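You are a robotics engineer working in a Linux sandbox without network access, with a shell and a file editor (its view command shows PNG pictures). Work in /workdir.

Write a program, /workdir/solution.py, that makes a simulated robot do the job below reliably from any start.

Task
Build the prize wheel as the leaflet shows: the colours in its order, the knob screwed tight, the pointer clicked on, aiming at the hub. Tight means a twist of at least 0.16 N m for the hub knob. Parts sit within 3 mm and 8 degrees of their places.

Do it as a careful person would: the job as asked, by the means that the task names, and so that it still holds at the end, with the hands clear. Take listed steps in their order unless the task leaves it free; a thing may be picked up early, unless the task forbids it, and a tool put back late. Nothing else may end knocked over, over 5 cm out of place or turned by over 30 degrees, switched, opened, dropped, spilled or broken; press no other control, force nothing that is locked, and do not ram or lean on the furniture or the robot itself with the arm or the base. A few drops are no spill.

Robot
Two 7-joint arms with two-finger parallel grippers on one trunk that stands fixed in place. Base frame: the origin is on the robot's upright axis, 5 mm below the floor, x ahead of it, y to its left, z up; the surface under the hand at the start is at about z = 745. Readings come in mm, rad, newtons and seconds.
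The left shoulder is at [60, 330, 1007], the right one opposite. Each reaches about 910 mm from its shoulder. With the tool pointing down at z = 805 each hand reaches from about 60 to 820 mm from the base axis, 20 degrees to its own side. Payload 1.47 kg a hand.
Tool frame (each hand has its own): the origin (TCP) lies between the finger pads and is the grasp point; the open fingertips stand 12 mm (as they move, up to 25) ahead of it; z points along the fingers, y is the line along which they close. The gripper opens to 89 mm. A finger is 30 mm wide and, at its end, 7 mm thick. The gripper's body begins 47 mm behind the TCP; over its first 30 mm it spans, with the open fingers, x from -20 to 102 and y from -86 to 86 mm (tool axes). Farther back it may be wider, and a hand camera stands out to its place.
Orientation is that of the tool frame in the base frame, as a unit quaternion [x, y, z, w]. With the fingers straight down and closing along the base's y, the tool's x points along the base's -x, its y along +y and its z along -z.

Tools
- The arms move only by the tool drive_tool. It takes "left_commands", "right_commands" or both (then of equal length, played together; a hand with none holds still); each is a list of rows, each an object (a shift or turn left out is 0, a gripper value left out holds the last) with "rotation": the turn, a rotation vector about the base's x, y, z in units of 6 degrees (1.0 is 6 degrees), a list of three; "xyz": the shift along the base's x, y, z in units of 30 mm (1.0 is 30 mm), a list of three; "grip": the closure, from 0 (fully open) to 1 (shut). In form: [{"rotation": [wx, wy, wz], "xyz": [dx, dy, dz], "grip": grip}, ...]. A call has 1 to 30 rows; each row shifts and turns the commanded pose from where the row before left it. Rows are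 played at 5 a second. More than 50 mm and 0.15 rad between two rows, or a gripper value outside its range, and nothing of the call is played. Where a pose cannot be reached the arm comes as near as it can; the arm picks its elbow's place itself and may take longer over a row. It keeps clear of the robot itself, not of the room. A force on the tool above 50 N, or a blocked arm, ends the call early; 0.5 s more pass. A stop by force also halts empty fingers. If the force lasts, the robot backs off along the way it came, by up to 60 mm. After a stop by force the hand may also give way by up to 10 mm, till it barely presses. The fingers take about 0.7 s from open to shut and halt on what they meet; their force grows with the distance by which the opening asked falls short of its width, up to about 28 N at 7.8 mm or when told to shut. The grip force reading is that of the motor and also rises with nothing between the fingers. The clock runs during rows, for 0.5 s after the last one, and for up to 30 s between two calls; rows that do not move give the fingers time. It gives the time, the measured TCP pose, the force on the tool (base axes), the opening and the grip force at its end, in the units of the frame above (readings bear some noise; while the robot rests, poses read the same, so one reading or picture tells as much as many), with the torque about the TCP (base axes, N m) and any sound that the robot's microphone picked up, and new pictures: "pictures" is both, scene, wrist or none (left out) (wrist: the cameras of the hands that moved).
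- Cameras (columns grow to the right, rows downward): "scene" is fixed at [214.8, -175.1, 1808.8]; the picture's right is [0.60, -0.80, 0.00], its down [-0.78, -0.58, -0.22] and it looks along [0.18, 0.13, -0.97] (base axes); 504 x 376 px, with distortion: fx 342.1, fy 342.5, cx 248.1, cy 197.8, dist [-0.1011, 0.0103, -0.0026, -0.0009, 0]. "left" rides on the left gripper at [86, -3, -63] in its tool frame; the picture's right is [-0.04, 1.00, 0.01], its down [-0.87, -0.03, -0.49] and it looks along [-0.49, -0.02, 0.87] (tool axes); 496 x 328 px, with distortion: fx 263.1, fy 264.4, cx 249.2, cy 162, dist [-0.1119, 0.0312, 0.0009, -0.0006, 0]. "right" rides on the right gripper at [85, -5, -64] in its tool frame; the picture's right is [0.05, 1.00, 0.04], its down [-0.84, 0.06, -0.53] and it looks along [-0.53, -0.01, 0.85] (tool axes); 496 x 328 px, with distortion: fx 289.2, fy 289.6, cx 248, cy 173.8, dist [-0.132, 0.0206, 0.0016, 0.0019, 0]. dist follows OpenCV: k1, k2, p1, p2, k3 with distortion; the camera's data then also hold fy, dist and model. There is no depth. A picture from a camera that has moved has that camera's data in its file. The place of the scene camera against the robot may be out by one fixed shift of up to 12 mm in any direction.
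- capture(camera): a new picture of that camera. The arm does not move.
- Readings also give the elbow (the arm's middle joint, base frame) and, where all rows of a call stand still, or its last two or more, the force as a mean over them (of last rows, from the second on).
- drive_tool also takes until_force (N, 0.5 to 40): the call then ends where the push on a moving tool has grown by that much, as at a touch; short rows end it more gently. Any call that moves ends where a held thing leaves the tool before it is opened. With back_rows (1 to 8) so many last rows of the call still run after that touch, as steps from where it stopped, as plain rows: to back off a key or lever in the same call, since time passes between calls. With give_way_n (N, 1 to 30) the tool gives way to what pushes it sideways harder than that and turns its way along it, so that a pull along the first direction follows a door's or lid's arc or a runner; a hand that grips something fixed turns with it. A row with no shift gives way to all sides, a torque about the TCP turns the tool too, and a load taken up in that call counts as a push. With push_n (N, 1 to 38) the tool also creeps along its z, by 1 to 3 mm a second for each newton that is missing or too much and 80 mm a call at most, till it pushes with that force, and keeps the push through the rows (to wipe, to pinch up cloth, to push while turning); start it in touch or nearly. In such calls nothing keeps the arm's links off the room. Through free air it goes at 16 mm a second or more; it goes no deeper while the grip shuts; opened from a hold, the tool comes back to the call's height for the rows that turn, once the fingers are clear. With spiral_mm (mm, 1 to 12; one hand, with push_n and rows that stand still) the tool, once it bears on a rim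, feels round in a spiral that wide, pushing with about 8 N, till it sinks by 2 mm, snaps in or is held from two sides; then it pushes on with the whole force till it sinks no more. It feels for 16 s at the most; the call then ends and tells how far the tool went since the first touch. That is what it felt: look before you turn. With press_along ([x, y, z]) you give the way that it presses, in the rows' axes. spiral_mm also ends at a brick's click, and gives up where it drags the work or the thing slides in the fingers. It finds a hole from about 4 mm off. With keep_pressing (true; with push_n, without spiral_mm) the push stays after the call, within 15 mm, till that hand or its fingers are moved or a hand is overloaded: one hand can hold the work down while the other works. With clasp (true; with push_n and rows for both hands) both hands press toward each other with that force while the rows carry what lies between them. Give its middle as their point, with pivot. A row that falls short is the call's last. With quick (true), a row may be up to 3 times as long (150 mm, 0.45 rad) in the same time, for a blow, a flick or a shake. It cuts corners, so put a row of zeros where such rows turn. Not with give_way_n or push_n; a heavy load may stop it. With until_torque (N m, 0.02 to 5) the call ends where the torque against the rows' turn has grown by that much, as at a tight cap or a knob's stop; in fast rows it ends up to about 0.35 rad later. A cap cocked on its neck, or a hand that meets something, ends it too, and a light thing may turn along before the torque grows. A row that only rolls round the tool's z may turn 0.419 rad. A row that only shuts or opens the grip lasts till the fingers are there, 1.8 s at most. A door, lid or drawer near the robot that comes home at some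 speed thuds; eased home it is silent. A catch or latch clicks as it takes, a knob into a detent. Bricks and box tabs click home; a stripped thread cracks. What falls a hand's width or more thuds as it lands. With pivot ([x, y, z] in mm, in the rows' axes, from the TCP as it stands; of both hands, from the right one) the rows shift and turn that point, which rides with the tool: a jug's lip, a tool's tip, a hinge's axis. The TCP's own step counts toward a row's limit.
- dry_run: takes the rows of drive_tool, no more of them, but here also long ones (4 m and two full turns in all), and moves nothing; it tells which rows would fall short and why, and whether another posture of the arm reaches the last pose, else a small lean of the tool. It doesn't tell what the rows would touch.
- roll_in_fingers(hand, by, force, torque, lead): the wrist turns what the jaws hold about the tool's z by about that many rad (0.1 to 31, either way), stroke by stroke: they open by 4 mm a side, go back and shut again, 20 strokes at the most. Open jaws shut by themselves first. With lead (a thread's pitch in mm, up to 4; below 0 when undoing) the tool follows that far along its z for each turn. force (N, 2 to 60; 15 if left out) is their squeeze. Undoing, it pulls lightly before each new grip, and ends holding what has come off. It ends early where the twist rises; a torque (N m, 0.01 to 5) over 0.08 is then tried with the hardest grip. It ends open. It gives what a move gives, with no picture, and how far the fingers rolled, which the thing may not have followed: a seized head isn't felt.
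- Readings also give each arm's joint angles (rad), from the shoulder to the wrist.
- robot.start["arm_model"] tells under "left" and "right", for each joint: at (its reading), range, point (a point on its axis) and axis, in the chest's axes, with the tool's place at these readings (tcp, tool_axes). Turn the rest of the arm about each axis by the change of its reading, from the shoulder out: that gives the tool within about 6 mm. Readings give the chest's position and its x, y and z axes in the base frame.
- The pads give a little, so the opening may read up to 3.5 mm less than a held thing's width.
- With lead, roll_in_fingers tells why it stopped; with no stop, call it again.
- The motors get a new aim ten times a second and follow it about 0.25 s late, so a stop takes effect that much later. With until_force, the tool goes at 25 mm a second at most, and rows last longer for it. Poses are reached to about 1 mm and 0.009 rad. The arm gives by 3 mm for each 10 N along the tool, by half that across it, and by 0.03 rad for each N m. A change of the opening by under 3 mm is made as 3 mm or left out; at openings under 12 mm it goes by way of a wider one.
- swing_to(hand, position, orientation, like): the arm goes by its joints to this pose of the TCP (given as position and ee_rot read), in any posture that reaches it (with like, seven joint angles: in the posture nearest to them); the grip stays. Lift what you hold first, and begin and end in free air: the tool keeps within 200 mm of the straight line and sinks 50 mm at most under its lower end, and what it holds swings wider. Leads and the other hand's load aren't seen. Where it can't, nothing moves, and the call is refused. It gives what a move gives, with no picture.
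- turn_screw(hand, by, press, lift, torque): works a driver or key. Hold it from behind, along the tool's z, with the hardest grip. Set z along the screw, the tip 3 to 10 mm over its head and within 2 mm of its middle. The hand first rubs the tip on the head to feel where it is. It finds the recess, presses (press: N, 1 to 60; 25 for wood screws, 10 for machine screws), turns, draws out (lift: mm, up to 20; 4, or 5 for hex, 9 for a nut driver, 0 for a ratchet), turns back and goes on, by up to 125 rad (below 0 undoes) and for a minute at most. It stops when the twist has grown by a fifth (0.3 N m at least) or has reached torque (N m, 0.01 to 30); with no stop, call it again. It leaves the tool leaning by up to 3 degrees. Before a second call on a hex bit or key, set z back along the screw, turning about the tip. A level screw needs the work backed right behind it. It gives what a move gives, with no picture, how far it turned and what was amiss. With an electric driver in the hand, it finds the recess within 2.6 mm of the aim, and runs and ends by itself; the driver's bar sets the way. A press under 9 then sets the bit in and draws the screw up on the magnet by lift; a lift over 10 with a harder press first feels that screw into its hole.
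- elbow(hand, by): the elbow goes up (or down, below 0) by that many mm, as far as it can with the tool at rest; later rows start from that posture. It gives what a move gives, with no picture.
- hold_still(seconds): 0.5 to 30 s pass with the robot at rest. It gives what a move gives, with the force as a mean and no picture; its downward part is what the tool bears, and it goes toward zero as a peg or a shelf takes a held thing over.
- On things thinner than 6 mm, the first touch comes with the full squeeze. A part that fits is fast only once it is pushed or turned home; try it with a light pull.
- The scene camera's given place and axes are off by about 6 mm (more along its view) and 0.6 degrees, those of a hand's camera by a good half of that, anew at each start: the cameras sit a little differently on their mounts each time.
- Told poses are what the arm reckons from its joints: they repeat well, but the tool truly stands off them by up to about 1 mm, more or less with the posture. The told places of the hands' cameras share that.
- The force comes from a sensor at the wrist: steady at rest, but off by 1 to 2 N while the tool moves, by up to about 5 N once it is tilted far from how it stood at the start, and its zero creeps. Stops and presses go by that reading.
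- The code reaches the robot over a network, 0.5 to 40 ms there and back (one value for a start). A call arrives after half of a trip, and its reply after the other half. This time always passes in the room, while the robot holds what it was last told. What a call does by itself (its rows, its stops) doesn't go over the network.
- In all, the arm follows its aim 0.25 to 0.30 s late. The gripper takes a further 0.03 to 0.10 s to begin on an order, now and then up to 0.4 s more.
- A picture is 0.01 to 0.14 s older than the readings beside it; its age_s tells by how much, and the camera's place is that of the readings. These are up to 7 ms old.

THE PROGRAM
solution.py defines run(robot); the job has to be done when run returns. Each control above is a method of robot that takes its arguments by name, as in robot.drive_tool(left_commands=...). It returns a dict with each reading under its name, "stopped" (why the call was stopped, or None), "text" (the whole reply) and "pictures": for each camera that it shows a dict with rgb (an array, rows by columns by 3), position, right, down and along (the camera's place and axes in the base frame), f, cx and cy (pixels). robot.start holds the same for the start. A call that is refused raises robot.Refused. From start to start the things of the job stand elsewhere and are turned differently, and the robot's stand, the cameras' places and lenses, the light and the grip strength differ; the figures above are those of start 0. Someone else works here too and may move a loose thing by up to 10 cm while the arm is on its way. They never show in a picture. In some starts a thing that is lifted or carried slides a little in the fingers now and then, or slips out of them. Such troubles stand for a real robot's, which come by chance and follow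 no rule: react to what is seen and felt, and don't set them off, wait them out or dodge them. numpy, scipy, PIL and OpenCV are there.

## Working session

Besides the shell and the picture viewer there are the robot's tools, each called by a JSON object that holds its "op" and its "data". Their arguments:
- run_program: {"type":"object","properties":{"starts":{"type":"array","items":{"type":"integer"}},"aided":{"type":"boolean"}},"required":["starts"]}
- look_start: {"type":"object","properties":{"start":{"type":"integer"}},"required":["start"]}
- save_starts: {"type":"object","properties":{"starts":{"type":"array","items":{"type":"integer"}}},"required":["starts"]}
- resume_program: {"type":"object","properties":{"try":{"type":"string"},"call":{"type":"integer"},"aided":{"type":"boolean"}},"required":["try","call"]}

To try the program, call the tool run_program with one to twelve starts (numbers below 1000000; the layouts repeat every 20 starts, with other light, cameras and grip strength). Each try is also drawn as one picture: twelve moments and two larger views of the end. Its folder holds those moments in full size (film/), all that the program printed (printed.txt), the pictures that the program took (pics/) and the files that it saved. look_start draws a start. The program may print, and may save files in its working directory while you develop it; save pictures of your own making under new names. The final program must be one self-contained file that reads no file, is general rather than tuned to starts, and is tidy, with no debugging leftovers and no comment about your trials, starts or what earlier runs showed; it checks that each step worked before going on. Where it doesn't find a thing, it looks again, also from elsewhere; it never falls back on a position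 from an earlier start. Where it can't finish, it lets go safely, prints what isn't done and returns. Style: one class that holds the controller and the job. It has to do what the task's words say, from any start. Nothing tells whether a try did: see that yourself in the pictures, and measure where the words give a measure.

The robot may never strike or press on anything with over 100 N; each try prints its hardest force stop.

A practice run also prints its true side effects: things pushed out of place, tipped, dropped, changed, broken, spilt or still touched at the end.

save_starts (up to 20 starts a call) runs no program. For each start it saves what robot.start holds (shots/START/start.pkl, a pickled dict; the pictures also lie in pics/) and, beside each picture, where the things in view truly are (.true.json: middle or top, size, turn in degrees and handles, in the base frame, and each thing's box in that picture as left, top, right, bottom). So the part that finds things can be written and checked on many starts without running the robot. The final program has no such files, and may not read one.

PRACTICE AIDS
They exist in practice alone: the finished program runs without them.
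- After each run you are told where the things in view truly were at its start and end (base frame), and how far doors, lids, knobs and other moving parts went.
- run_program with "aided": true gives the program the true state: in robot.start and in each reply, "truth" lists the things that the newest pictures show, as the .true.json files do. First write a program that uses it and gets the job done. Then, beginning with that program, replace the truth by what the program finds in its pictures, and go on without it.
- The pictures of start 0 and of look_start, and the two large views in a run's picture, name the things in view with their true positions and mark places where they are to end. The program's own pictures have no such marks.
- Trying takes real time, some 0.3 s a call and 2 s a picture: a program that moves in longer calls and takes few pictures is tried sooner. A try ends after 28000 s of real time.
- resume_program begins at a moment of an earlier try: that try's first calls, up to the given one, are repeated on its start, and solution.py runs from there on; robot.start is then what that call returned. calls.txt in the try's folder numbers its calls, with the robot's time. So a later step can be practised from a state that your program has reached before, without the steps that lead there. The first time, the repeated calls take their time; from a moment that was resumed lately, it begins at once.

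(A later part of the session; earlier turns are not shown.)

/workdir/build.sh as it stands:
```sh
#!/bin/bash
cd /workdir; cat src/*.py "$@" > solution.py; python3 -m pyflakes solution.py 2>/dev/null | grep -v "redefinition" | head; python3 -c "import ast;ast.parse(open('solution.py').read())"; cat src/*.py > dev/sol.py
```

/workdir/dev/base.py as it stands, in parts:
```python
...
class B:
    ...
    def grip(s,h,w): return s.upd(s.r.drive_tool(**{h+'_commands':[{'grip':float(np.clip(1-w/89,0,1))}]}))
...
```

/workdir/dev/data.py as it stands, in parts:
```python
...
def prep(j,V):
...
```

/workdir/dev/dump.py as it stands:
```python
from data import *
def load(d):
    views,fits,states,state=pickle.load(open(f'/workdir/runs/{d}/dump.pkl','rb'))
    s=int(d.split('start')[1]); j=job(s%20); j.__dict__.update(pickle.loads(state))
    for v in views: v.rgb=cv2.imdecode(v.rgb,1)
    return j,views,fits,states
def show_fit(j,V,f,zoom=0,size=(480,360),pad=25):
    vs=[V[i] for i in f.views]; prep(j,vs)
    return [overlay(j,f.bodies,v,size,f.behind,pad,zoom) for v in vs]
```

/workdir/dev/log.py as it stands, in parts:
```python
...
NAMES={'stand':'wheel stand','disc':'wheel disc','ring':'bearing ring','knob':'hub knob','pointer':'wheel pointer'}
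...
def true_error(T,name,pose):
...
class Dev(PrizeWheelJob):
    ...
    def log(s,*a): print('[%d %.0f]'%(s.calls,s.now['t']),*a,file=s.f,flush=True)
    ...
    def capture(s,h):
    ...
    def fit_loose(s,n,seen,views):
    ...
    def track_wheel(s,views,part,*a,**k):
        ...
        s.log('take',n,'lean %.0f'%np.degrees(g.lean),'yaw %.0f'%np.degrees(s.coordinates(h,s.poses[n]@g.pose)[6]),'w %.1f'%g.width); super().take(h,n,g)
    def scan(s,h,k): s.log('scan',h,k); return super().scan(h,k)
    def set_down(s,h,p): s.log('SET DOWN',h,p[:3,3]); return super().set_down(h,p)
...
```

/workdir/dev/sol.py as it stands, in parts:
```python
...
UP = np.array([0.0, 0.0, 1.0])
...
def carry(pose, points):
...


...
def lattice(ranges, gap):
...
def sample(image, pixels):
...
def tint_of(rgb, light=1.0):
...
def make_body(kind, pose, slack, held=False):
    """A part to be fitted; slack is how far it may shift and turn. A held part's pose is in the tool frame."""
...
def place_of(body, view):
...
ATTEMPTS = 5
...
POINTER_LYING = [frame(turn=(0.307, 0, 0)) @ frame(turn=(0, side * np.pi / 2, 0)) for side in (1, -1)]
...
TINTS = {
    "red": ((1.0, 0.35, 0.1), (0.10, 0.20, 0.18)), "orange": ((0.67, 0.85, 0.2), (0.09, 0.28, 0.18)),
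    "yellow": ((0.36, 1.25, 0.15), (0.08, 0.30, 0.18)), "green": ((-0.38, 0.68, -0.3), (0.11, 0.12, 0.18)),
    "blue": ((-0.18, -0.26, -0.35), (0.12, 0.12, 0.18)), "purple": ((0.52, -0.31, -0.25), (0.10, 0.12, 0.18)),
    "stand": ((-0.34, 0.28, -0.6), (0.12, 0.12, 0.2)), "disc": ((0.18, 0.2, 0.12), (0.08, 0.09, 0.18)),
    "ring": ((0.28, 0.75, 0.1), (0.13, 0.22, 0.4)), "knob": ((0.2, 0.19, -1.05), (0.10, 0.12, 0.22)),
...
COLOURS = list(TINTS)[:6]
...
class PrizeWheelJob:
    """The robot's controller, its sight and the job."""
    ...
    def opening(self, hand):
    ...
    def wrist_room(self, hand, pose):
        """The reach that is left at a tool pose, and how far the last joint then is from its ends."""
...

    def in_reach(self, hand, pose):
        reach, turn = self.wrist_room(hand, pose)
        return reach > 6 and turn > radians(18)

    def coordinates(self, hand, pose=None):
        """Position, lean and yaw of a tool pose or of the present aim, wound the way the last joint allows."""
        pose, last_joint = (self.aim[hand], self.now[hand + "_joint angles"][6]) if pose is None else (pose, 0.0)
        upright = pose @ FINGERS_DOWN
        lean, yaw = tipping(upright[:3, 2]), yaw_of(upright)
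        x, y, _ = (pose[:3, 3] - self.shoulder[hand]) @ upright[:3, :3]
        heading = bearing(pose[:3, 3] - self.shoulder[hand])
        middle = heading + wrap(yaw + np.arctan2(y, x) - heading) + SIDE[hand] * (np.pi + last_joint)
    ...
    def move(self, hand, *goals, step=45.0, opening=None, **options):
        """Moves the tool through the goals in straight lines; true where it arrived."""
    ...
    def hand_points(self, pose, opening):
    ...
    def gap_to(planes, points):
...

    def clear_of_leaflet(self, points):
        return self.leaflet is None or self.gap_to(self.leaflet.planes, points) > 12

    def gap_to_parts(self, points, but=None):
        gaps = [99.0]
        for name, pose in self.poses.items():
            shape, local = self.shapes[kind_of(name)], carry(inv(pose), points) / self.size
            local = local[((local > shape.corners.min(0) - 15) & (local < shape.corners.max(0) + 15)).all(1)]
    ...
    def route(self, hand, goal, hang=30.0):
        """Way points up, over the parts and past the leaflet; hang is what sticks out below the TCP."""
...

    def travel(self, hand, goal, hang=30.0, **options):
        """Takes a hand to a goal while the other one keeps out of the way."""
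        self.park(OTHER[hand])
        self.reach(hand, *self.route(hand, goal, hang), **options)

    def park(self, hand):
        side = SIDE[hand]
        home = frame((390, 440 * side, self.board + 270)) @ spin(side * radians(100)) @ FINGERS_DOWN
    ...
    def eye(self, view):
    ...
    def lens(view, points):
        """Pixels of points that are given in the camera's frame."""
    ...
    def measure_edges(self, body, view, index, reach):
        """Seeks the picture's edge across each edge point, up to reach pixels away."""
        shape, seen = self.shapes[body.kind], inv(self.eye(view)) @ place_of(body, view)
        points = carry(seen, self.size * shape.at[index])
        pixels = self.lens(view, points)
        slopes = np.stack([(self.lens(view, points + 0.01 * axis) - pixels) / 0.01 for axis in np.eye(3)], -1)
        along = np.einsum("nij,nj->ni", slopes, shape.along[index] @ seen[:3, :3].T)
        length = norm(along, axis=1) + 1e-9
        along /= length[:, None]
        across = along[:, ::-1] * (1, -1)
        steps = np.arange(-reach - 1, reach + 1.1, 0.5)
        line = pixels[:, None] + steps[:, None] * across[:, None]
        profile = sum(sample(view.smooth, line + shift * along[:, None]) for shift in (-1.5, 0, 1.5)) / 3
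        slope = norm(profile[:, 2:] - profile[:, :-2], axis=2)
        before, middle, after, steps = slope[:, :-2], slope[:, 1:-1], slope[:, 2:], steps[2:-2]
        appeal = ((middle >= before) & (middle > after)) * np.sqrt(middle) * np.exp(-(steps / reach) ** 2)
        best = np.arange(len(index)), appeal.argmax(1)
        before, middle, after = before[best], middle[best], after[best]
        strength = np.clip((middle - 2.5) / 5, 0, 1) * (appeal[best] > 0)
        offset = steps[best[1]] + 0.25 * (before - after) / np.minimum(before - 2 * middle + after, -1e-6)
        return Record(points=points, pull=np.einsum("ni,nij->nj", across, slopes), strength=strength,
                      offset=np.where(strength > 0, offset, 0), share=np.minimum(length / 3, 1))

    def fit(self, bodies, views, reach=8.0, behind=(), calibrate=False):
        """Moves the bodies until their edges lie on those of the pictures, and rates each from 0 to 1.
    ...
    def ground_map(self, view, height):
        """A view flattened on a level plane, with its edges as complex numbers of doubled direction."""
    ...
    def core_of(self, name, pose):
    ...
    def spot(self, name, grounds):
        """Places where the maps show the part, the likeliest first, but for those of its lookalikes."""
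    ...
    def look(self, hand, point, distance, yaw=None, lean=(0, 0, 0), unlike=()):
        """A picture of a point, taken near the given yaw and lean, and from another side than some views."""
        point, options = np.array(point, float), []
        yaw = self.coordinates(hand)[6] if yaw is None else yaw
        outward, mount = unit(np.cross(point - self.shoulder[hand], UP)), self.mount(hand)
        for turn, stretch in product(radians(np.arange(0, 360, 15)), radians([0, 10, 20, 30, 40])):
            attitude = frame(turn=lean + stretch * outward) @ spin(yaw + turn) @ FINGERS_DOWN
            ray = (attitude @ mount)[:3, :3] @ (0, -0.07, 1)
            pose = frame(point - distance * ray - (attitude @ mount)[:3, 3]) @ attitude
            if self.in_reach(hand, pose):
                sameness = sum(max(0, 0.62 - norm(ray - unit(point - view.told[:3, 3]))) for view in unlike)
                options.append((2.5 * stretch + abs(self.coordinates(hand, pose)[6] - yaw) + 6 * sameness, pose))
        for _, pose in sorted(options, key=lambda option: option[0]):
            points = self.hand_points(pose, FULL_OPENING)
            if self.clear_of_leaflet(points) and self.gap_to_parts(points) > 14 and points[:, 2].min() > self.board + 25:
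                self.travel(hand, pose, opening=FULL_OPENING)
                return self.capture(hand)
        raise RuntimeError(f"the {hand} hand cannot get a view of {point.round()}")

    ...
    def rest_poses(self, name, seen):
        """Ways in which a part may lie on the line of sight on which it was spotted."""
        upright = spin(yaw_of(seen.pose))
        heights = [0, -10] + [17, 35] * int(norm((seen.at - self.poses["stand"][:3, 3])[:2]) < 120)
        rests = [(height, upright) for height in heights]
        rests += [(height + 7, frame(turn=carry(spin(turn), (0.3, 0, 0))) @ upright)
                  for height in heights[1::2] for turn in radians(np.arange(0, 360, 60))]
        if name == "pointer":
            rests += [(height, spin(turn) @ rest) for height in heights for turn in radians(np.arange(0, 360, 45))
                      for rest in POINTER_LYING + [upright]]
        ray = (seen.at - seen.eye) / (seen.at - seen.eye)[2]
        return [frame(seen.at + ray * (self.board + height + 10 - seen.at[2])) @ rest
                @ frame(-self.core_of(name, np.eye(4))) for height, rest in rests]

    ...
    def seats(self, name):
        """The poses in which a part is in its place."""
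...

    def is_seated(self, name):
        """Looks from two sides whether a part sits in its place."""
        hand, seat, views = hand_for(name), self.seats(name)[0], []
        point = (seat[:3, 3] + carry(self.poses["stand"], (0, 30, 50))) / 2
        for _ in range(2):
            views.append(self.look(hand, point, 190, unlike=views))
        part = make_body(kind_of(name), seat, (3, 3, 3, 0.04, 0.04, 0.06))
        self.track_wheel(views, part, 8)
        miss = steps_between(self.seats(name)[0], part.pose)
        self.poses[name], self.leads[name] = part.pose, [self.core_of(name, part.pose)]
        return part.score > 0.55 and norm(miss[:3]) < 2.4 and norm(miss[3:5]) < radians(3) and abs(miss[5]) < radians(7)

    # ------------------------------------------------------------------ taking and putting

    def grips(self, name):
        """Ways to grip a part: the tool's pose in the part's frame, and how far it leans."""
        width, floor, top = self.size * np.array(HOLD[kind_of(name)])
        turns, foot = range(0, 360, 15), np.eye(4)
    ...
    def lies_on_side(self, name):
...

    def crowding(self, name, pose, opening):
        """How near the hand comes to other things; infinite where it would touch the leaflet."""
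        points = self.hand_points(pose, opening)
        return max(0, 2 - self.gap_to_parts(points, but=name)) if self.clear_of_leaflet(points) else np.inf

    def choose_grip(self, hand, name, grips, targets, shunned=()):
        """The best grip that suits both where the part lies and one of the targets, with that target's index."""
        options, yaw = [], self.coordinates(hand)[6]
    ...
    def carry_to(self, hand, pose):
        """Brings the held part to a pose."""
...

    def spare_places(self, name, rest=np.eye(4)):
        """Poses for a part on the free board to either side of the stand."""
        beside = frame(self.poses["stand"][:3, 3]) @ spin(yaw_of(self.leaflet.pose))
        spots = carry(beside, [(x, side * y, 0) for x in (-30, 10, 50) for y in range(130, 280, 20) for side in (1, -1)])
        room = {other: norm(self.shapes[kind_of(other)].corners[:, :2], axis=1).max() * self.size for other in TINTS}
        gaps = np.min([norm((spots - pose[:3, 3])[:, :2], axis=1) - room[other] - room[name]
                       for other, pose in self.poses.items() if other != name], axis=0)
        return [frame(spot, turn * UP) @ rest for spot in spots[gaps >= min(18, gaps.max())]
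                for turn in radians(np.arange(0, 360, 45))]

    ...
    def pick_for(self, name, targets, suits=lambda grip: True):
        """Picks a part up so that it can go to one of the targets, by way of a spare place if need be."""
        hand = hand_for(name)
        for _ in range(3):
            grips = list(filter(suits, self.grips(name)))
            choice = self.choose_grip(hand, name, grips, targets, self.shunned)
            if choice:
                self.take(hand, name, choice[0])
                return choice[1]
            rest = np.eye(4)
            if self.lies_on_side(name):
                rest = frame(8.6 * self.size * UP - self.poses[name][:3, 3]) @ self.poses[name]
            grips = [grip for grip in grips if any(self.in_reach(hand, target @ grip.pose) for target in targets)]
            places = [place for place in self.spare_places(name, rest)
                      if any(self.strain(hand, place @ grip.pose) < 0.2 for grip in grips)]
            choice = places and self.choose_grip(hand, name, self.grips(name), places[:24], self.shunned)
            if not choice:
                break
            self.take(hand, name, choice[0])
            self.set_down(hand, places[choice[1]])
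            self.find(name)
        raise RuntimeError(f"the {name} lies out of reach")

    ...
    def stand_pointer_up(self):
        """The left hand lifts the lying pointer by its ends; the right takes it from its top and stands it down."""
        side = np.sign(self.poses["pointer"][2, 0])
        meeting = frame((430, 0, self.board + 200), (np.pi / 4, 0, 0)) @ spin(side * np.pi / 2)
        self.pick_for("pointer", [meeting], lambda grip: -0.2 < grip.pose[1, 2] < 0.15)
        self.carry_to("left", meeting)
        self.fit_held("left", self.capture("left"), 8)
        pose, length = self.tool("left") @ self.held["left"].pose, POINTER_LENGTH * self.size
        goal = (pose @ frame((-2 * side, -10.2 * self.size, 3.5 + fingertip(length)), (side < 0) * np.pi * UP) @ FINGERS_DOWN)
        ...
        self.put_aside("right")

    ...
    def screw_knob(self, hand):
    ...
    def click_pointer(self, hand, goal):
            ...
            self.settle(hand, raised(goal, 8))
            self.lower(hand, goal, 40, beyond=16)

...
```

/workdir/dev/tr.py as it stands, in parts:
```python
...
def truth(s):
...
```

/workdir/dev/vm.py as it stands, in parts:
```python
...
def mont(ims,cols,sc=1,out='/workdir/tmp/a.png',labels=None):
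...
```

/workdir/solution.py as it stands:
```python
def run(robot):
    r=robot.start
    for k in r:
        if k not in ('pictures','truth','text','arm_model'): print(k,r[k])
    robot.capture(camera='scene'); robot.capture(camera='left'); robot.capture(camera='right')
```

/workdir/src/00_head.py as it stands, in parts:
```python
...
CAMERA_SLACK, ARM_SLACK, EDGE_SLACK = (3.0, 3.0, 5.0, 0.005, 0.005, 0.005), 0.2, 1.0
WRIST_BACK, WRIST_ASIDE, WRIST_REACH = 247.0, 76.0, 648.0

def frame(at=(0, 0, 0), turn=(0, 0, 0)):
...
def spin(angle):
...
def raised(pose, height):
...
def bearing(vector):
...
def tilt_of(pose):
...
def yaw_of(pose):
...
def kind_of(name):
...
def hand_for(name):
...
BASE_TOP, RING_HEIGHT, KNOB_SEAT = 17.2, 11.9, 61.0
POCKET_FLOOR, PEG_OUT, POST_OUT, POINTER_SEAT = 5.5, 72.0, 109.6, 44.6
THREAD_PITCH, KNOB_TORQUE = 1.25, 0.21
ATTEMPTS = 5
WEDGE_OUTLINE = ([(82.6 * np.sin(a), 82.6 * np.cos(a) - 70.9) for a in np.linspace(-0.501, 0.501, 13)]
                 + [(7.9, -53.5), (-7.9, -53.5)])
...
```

```bash
cd /workdir && cat > tmp/a2.py <<'EOF'
from dump import *
import sol
np.set_printoptions(precision=1)
MODE=[0]
def measure_edges(self, body, view, index, reach):
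        shape, seen = self.shapes[body.kind], inv(self.eye(view)) @ place_of(body, view)
        points = carry(seen, self.size * shape.at[index])
        pixels = self.lens(view, points)
        slopes = np.stack([(self.lens(view, points + 0.01 * axis) - pixels) / 0.01 for axis in np.eye(3)], -1)
        along = np.einsum("nij,nj->ni", slopes, shape.along[index] @ seen[:3, :3].T)
        length = norm(along, axis=1) + 1e-9
        along /= length[:, None]
        across = along[:, ::-1] * (1, -1)
        steps = np.arange(-reach - 2, reach + 2.1, 0.5)
        line = pixels[:, None] + steps[:, None] * across[:, None]
        profile = sum(sample(view.smooth, line + shift * along[:, None]) for shift in (-1.5, 0, 1.5)) / 3
        slope = norm(profile[:, 4:-2] - profile[:, 2:-4], axis=2)
        before, middle, after, steps = slope[:, :-2], slope[:, 1:-1], slope[:, 2:], steps[4:-4]
        appeal = ((middle >= before) & (middle > after)) * np.sqrt(middle) * np.exp(-(steps / reach) ** 2)
        if MODE[0] and body.kind=='wedge':
            core=self.lens(view,carry(seen,self.size*lattice(((-12,12),(-40,-8),(9,9)),4)))
            own=np.median(sample(view.smooth,core[None])[0],axis=0)
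            gap=norm((tint_of(profile)-tint_of(own))/(MODE[0],MODE[0],MODE[1]),axis=2)
            like=np.exp(-0.5*gap**2)
            appeal*=0.1+(np.maximum(like[:,:-8],like[:,8:]) if MODE[2] else abs(like[:,:-8]-like[:,8:]))
        best = np.arange(len(index)), appeal.argmax(1)
        before, middle, after = before[best], middle[best], after[best]
        strength = np.clip((middle - 2.5) / 5, 0, 1) * (appeal[best] > 0)
        offset = steps[best[1]] + 0.25 * (before - after) / np.minimum(before - 2 * middle + after, -1e-6)
        return Record(points=points, pull=np.einsum("ni,nij->nj", across, slopes), strength=strength,
                      offset=np.where(strength > 0, offset, 0), share=np.minimum(length / 3, 1))
PrizeWheelJob.measure_edges=measure_edges
for d in ('014_start12','014_start2'):
    j,V,F,S=load(d)
    for k,f in enumerate(F):
        if f.tag!='seat' or f.name not in COLOURS: continue
        vs=[V[i] for i in f.views]; prep(j,vs)
        out=[]
        sol.ARM_SLACK=0.35
        for MODE[:] in ((0,0,0),(.2,.6,1),(.2,.25,1),(.2,.25,0)):
          for reach in (7,):
            large=[make_body(b.kind,b.guess,b.slack) for b in f.bodies[1:]]
            part=make_body('wedge',f.bodies[0].guess,(3,3,3,.04,.04,.06))
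            j.fit([part]+large,vs,reach,f.behind)
            j.poses['disc']=large[1].pose; seat=j.seats(f.name)[0]
            c=j.size*j.shapes['wedge'].corners
            m=carry(part.pose,c)-carry(seat,c)
            out.append('%.2f/%.2f xy%.1f z%4.1f %4.1f'%(part.score,large[1].score,norm(m[:,:2],axis=1).max(),m[:,2].min(),m[:,2].max()))
        print(k,f.name[:3],[round(np.degrees(np.arccos(-j.eye(v)[2,2]))) for v in vs],' | '.join(out))
EOF
./py tmp/a2.py
```

```text
21 red [28, 62] 0.68/0.68 xy2.9 z 0.0  2.0 | 0.80/0.69 xy0.7 z-1.2 -0.7 | 0.80/0.69 xy0.7 z-1.2 -0.7 | 0.79/0.69 xy0.7 z-1.2 -0.7
25 red [28, 20] 0.65/0.71 xy0.9 z 0.2  2.5 | 0.64/0.71 xy0.6 z 0.1  1.6 | 0.66/0.70 xy0.5 z-0.0  1.5 | 0.66/0.70 xy0.5 z-0.1  1.5
29 yel [28, 44] 0.79/0.80 xy0.6 z-1.7 -1.0 | 0.80/0.80 xy0.6 z-1.7 -1.1 | 0.81/0.80 xy0.6 z-1.8 -1.1 | 0.81/0.80 xy0.7 z-1.8 -1.1
33 pur [28, 43] 0.82/0.84 xy1.1 z-0.7 -0.1 | 0.82/0.84 xy1.1 z-0.7 -0.1 | 0.88/0.84 xy0.9 z-2.3 -1.4 | 0.88/0.84 xy0.8 z-2.3 -1.3
37 ora [28, 59] 0.75/0.67 xy1.6 z-4.4 -0.2 | 0.75/0.67 xy1.6 z-3.5 -0.4 | 0.70/0.67 xy1.5 z-1.9 -0.5 | 0.70/0.67 xy1.4 z-2.0 -0.5
41 ora [28, 59] 0.76/0.67 xy1.5 z-5.0 -0.3 | 0.74/0.66 xy0.5 z-1.6 -0.7 | 0.72/0.66 xy0.6 z-1.9 -0.7 | 0.72/0.66 xy0.6 z-1.8 -0.8
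45 ora [27, 60] 0.83/0.78 xy0.7 z-1.8 -1.1 | 0.86/0.78 xy0.9 z-2.0 -1.2 | 0.86/0.79 xy0.9 z-2.1 -1.2 | 0.86/0.78 xy0.9 z-2.1 -1.2
49 gre [28, 37] 0.64/0.84 xy2.6 z 0.1  1.4 | 0.81/0.84 xy0.4 z-0.9 -0.5 | 0.81/0.84 xy0.4 z-0.9 -0.5 | 0.81/0.84 xy0.4 z-0.9 -0.5
53 blu [28, 32] 0.63/0.78 xy1.4 z 2.0  3.7 | 0.74/0.77 xy0.3 z-1.3 -0.3 | 0.73/0.77 xy0.4 z-1.3 -0.3 | 0.72/0.77 xy0.4 z-1.3 -0.2
57 blu [28, 62] 0.76/0.76 xy2.1 z-1.3  2.5 | 0.76/0.75 xy1.1 z-1.2 -0.2 | 0.76/0.75 xy1.1 z-1.2 -0.2 | 0.77/0.75 xy1.1 z-1.2 -0.2
21 pur [28, 43] 0.81/0.85 xy1.6 z-0.1  0.9 | 0.80/0.85 xy1.4 z 0.0  0.6 | 0.81/0.85 xy1.4 z-0.0  0.7 | 0.81/0.85 xy1.4 z-0.0  0.6
25 red [28, 31] 0.67/0.80 xy1.5 z-0.3  2.2 | 0.83/0.80 xy1.1 z-1.5 -0.7 | 0.82/0.80 xy1.1 z-1.5 -0.7 | 0.83/0.80 xy1.1 z-1.5 -0.7
29 red [28, 64] 0.66/0.81 xy3.3 z 0.1  4.1 | 0.82/0.80 xy1.4 z-1.7 -1.0 | 0.83/0.80 xy1.3 z-1.8 -1.0 | 0.83/0.80 xy1.3 z-1.8 -1.0
33 red [29, 35] 0.75/0.80 xy1.9 z-1.2  2.5 | 0.74/0.79 xy1.5 z-2.0 -1.1 | 0.85/0.79 xy1.2 z-2.3 -1.4 | 0.84/0.79 xy1.2 z-2.3 -1.4
37 blu [28, 64] 0.79/0.78 xy1.3 z-1.4 -0.3 | 0.79/0.78 xy1.0 z-1.8 -0.4 | 0.79/0.78 xy1.1 z-1.8 -0.4 | 0.79/0.78 xy1.1 z-1.8 -0.4
41 ora [28, 12] 0.86/0.82 xy0.8 z-1.8 -0.6 | 0.83/0.81 xy1.9 z-2.5  0.0 | 0.84/0.81 xy2.0 z-2.4 -0.2 | 0.84/0.81 xy1.9 z-2.4 -0.2
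45 gre [28, 62] 0.76/0.81 xy2.5 z 0.2  0.4 | 0.83/0.81 xy0.6 z-1.1 -0.6 | 0.83/0.81 xy0.6 z-1.0 -0.6 | 0.82/0.81 xy0.6 z-0.9 -0.6
49 yel [28, 13] 0.82/0.78 xy1.0 z-1.5  0.7 | 0.83/0.78 xy0.7 z-2.2 -0.8 | 0.83/0.77 xy0.7 z-2.2 -0.7 | 0.83/0.77 xy0.7 z-2.2 -0.7
```

```bash
cd /workdir && cat > tmp/a1.py <<'EOF'
from dump import *
import json
for d in ('014_start12','014_start2'):
    j,V,F,S=load(d); print(j.size,{k.split()[-1] if 'prize' not in k else k[:3]:v['foot_top_z'] for k,v in j.T.items()})
for s in range(20):
    T={}
    for k in (s,s+20,s+40):
      for f in glob.glob(f'/workdir/shots/{k}/pics/*.true.json'):
        t=json.load(open(f)); t=t if isinstance(t,list) else t.get('things',t)
        for x in t: T[x['name']]=x
    o=[(n,np.round(T[n]['centre']).astype(int).tolist(),np.round(T[n]['size']).astype(int).tolist()) for n in T if not any(w in n for w in ('wheel','wedge','ring','knob'))]
    print(s,o)
EOF
./py tmp/a1.py; ./py - <<'EOF'
from dump import *
ims=[cv2.imread(f'/workdir/shots/{s}/pics/'+[f for f in os.listdir(f'/workdir/shots/{s}/pics') if f.endswith('scene.png')][0])[:,:,::-1][0:330,0:440] for s in range(20)]
mont(ims,5,0.7)
EOF
```

```text
Traceback (most recent call last):
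  File "/workdir/tmp/a1.py", line 4, in <module>
    j,V,F,S=load(d); print(j.size,{k.split()[-1] if 'prize' not in k else k[:3]:v['foot_top_z'] for k,v in j.T.items()})
                                                                                ~^^^^^^^^^^^^^^
KeyError: 'foot_top_z'
```

View /workdir/tmp/a.png

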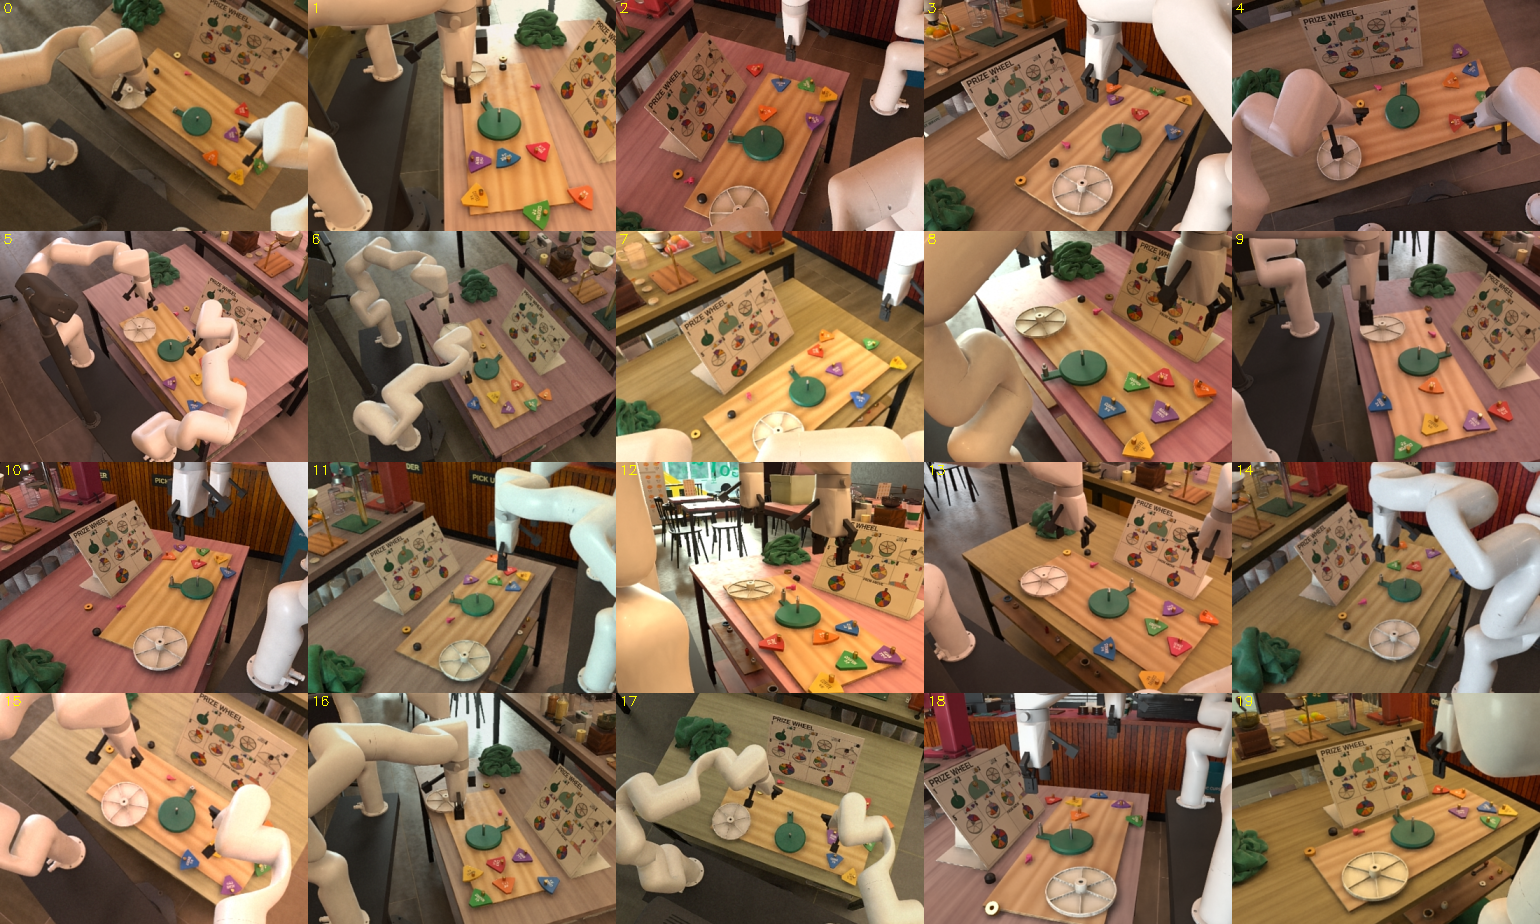

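```bash
cd /workdir && cat > dev/ed.py <<'EOF'
def sub(path,*pairs):
    p='/workdir/'+(path if '/' in path else [('src/'+f) for f in __import__('os').listdir('/workdir/src') if f.startswith(path)][0]); s=open(p).read()
    for a,b in zip(pairs[::2],pairs[1::2]):
        assert s.count(a)==1,(s.count(a),a)
        s=s.replace(a,b)
    open(p,'w').write(s)
def method(path,name,text):
    import re,os
    p='/workdir/src/'+[f for f in os.listdir('/workdir/src') if f.startswith(path)][0]; s=open(p).read()
    m=re.search(r'^    def %s\(.*?(?=^    def |^    @|^    # ---|\Z)'%name,s,re.S|re.M); assert m,name
    open(p,'w').write(s[:m.start()]+(text.strip('\n')+'\n\n' if text.strip() else '')+s[m.end():])
EOF
./py - <<'EOF'
from ed import *
sub('00','WRIST_BACK, WRIST_ASIDE, WRIST_REACH = 247.0, 76.0, 648.0','WRIST_BACK, WRIST_ASIDE, WRIST_REACH, WRIST_TRAVEL = 247.0, 76.0, 648.0, 500.0',
 'POINTER_SEAT = 5.5,','POINTER_SEAT = 4.5,')
method('10','in_reach','''
    def in_reach(self, hand, pose):
        reach, turn = self.wrist_room(hand, pose)
        return 6 < reach < WRIST_TRAVEL and turn > radians(18) and tilt_of(pose @ FINGERS_DOWN) < radians(58)

    def strain(self, hand, pose):
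        """How awkward a tool pose is for the arm."""
        reach, turn = self.wrist_room(hand, pose)
        return (tilt_of(pose @ FINGERS_DOWN) ** 2 + max(0, 0.8 - turn) + max(0, 20 - reach) / 40
                + max(0, reach + 90 - WRIST_TRAVEL) / 150)
''')
method('60','strain','')
method('10','clear_of_leaflet','''
    def clear_of_leaflet(self, points):
        return self.leaflet is None or self.gap_to(self.leaflet.planes, points) > 12

    def clear_of_room(self, pose, opening):
        return carry(pose, HAND_BODY)[:, 2].min() > self.board + 10 and self.clear_of_leaflet(self.hand_points(pose, opening))
''')
method('10','travel','''
    def travel(self, hand, goal, hang=30.0, **options):
        """Takes a hand as near to a goal as it gets, while the other one keeps out of the way."""
        self.park(OTHER[hand])
        if not self.move(hand, *self.route(hand, goal, hang), **options) and self.now["stopped"]:
            raise RuntimeError(f"the {hand} hand was held up ({self.now['stopped']})")
''')
sub('30','''        steps = np.arange(-reach - 1, reach + 1.1, 0.5)''','''        steps = np.arange(-reach - 2, reach + 2.1, 0.5)''',
'''norm(profile[:, 2:] - profile[:, :-2], axis=2)''','''norm(profile[:, 4:-2] - profile[:, 2:-4], axis=2)''','steps[2:-2]','steps[4:-4]',
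'''        best = np.arange(len(index)), appeal.argmax(1)
''','''        if body.kind == "wedge":
            face = sample(view.smooth, self.lens(view, carry(seen, self.size * WEDGE_FACE))[None])[0]
            gap = norm((tint_of(profile) - tint_of(np.median(face, axis=0))) / (0.2, 0.2, 0.4), axis=2)
            appeal *= 0.1 + np.exp(-0.5 * np.minimum(gap[:, :-8], gap[:, 8:]) ** 2)
        best = np.arange(len(index)), appeal.argmax(1)
''','''up to reach pixels away."""''','''up to reach pixels away.

        For a wedge, edges that border on its own colour go first: the pocket's lie close beside them.
        """''')
sub('00','KIT = {','WEDGE_FACE = lattice(((-12, 12), (-40, -8), (9, 9)), 4)\nKIT = {')
sub('50','radians([0, 10, 20, 30, 40])','radians(np.arange(-20, 41, 10))',
'''                options.append((2.5 * stretch + abs(self.coordinates(hand, pose)[6] - yaw) + 6 * sameness, pose))
''','''                options.append((3 * abs(stretch) + abs(self.coordinates(hand, pose)[6] - yaw) + 6 * sameness
                                + self.strain(hand, pose), pose))
''')
sub('50','''        if name == "pointer":
            rests += [(height, spin(turn) @ rest) for height in heights for turn in radians(np.arange(0, 360, 45))
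                      for rest in POINTER_LYING + [upright]]
''','''        if name == "pointer":
            rests += [(height, spin(turn) @ rest) for height in heights for turn in radians(np.arange(0, 360, 45))
                      for rest in POINTER_LYING + [upright]]
''')
EOF
grep -n "POINTER_FLIPPED\|POINTER_LYING" src/*.py
```

```text
src/00_head.py:181:POINTER_LYING = [frame(turn=(0.307, 0, 0)) @ frame(turn=(0, side * np.pi / 2, 0)) for side in (1, -1)]
src/00_head.py:182:POINTER_FLIPPED = frame((0, 0, 17), (0, np.pi, 0))
src/50_look.py:91:                      for rest in POINTER_LYING + [upright]]
src/50_look.py:104:                poses += [pose @ POINTER_FLIPPED for pose in poses]
```

```bash
cd /workdir && ./py - <<'EOF'
from ed import *
sub('00','''POINTER_LYING = [frame(turn=(0.307, 0, 0)) @ frame(turn=(0, side * np.pi / 2, 0)) for side in (1, -1)]
POINTER_FLIPPED = frame((0, 0, 17), (0, np.pi, 0))
''','''# The ways in which the pointer can lie: upright, on either side, or on its head.
POINTER_RESTS = [frame(turn=(0.307 * abs(np.sin(turn)), 0, 0)) @ frame(turn=(0, turn, 0)) @ frame(-8.5 * UP)
                 for turn in radians([0, 90, -90, 180])]
''')
sub('50','''for rest in POINTER_LYING + [upright]]''','''for rest in POINTER_RESTS[1:3] + [upright]]''',
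'''            rests += [(height, spin(turn) @ rest) for height in heights for turn in radians(np.arange(0, 360, 45))
                      for rest in POINTER_RESTS[1:3] + [upright]]
''','''            rests += [(height, spin(turn) @ upright @ rest @ frame(8.5 * UP))
                      for height, turn, rest in product(heights, radians(np.arange(0, 360, 45)), POINTER_RESTS[:2])]
''',
'''                poses += [pose @ POINTER_FLIPPED for pose in poses]
''','''                middle = frame(carry(poses[0], 8.5 * UP), bearing(poses[0][:3, 1]) * UP)
                poses += [middle @ spin(turn) @ rest for turn in radians(np.arange(0, 360, 30)) for rest in POINTER_RESTS]
''')
method('60','is_seated','''
    def is_seated(self, name):
        """Looks from two sides whether a part sits in its place."""
        hand, views = hand_for(name), []
        point = (self.seats(name)[0][:3, 3] + carry(self.poses["stand"], (0, 30, 50))) / 2
        corners = self.size * self.shapes[kind_of(name)].corners
        for _ in range(2):
            views.append(self.look(hand, point, 190, unlike=views))
        for reach in (8, 4):
            part = make_body(kind_of(name), self.seats(name)[0], (3, 3, 3, 0.04, 0.04, 0.06))
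            self.track_wheel(views, part, reach)
            self.poses[name], self.leads[name] = part.pose, [self.core_of(name, part.pose)]
            miss = norm(carry(part.pose, corners) - carry(self.seats(name)[0], corners), axis=1).max()
            if part.score > 0.55 and miss < SEAT_TOLERANCE:
                return True
        return False
''')
sub('00','ATTEMPTS = 5\n','SEAT_TOLERANCE, ATTEMPTS = 3.0, 5\n')
method('60','crowding','''
    def crowding(self, name, pose, opening):
        """How near the hand comes to other parts; infinite where it would touch the leaflet or the table."""
        if not self.clear_of_room(pose, opening):
            return np.inf
        return max(0, 2 - self.gap_to_parts(self.hand_points(pose, opening), but=name))
''')
method('60','spare_places','''
    def spare_places(self, name):
        """Poses for a part on the free board to either side of the stand."""
        beside = frame(self.poses["stand"][:3, 3]) @ spin(yaw_of(self.leaflet.pose))
        spots = carry(beside, [(x, side * y, 0) for x in (10, -30, 50) for y in range(130, 280, 20) for side in (1, -1)])
        room = {other: norm(self.shapes[kind_of(other)].corners[:, :2], axis=1).max() * self.size for other in TINTS}
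        gaps = np.min([norm((spots - pose[:3, 3])[:, :2], axis=1) - room[other] - room[name]
                       for other, pose in self.poses.items() if other != name], axis=0)
        rests = [raised(rest, 8.5) for rest in POINTER_RESTS] if name == "pointer" else [np.eye(4)]
        return [frame(spot, turn * UP) @ rest for spot in spots[gaps >= min(18, gaps.max())][:6]
                for turn in radians(np.arange(0, 360, 45)) for rest in rests]
''')
sub('60','''            rest = np.eye(4)
            if self.lies_on_side(name):
                rest = frame(8.6 * self.size * UP - self.poses[name][:3, 3]) @ self.poses[name]
''','','self.spare_places(name, rest)','self.spare_places(name)')
sub('60','''        side = np.sign(self.poses["pointer"][2, 0])
        meeting = frame((430, 0, self.board + 200), (np.pi / 4, 0, 0)) @ spin(side * np.pi / 2)
        self.pick_for("pointer", [meeting], lambda grip: -0.2 < grip.pose[1, 2] < 0.15)
        self.carry_to("left", meeting)
''','''        sides = (1, -1)
        meetings = [frame((430, 0, self.board + 200), (np.pi / 4, 0, 0)) @ spin(side * np.pi / 2) for side in sides]
        index = self.pick_for("pointer", meetings, lambda grip: -0.2 < grip.pose[1, 2] < 0.15)
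        side = sides[index]
        self.carry_to("left", meetings[index])
''','beyond=16','beyond=26')
sub('dev/log.py','''    def scan(s,h,k)''','''    def screw_knob(s,h):
        g=lambda:[s.T.get(NAMES[n],{}).get('yaw') for n in ('stand','disc')]
        a=g(); super().screw_knob(h); s.robot.capture(camera='scene'); s.robot.capture(camera=h); s.log('SCREWED yaw',a,g())
    def scan(s,h,k)''')
EOF
./build.sh; cat > tmp/a1.py <<'EOF'
from dump import *
import time
j,V,F,S=load('014_start2')
ims=[]
for k in (50,51):
    f=F[k]; vs=[V[i] for i in f.views]; prep(j,vs); j.poses.pop('pointer',None)
    t=np.array(vs[-1].truth['wheel pointer']['centre'])
    seen=min(j.spot('pointer',[j.ground_map(vs[-1],j.board+7)]),key=lambda s:norm(s.at-t))
    t0=time.time(); b=j.fit_loose('pointer',seen,vs); print(b.score,true_error(vs[-1].truth,'pointer',b.pose),time.time()-t0)
EOF
./py tmp/a1.py; cat tmp/t.py
```

```text
0.8533707685214034 [-0.45  0.62 -1.71 -5.    1.45] 4.310559034347534
0.8498154489950285 [-0.18  0.7  -0.31  3.51 -0.83] 4.120161294937134
from data import *
cal=pickle.load(open('tmp/cal.pkl','rb')); ims=[]; lab=[]; out={}
for s,V in runs([22,25,37,42,21,30,29,38,32]):
    j=job(s); j.camera_error,j.size,P=cal[s]; j.board=P['left'][2,3]; j.poses['stand']=P['left']; prep(j,V)
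    j.place_leaflet(V[4]); n={29:'ring',38:'ring',32:'knob'}.get(s,'pointer')
    vs=[v for v in V if v.name==NAMES[n]]
    T=vs[1].truth; it=iter(vs); j.look=lambda *a,**k:next(it); got=[]
    j.fit_loose=lambda *a:(got.append(PrizeWheelJob.fit_loose(j,*a)),got[-1])[1]
    ok=j.examine('left',n,np.array(T[NAMES[n]]['centre'])); b=got[0]; out[s,n]=b.pose
    print(s,n,b.score,true_error(T,n,b.pose),np.degrees(np.arcsin(b.pose[2,1]))); ims+=[overlay(j,[b],v,(260,230)) for v in vs]; lab+=[f'{s} {n}']*2
mont(ims,6,labels=lab); pickle.dump(out,open(f'tmp/loose2.pkl','wb'))
```

```bash
cd /workdir && cat > dev/ptr.py <<'EOF'

_install=Dev.install
def install(s,n):
    if s.T['wheel pointer']['tilt']>50 and n!='pointer': return
    _install(s,n)
Dev.install=install
_close=Dev.close_on
def close_on(s,h,n,*a):
    if h=='right' and n=='pointer': s.capture('left'); s.capture('right'); s.robot.capture(camera='scene')
    try: _close(s,h,n,*a)
    finally:
        s.log('closed',h,n,s.opening(h),s.now[h+'_force'])
        if h=='right' and n=='pointer': s.capture('left'); s.capture('right')
Dev.close_on=close_on
EOF
./build.sh dev/log.py dev/ptr.py
```

```text
(no output)
```

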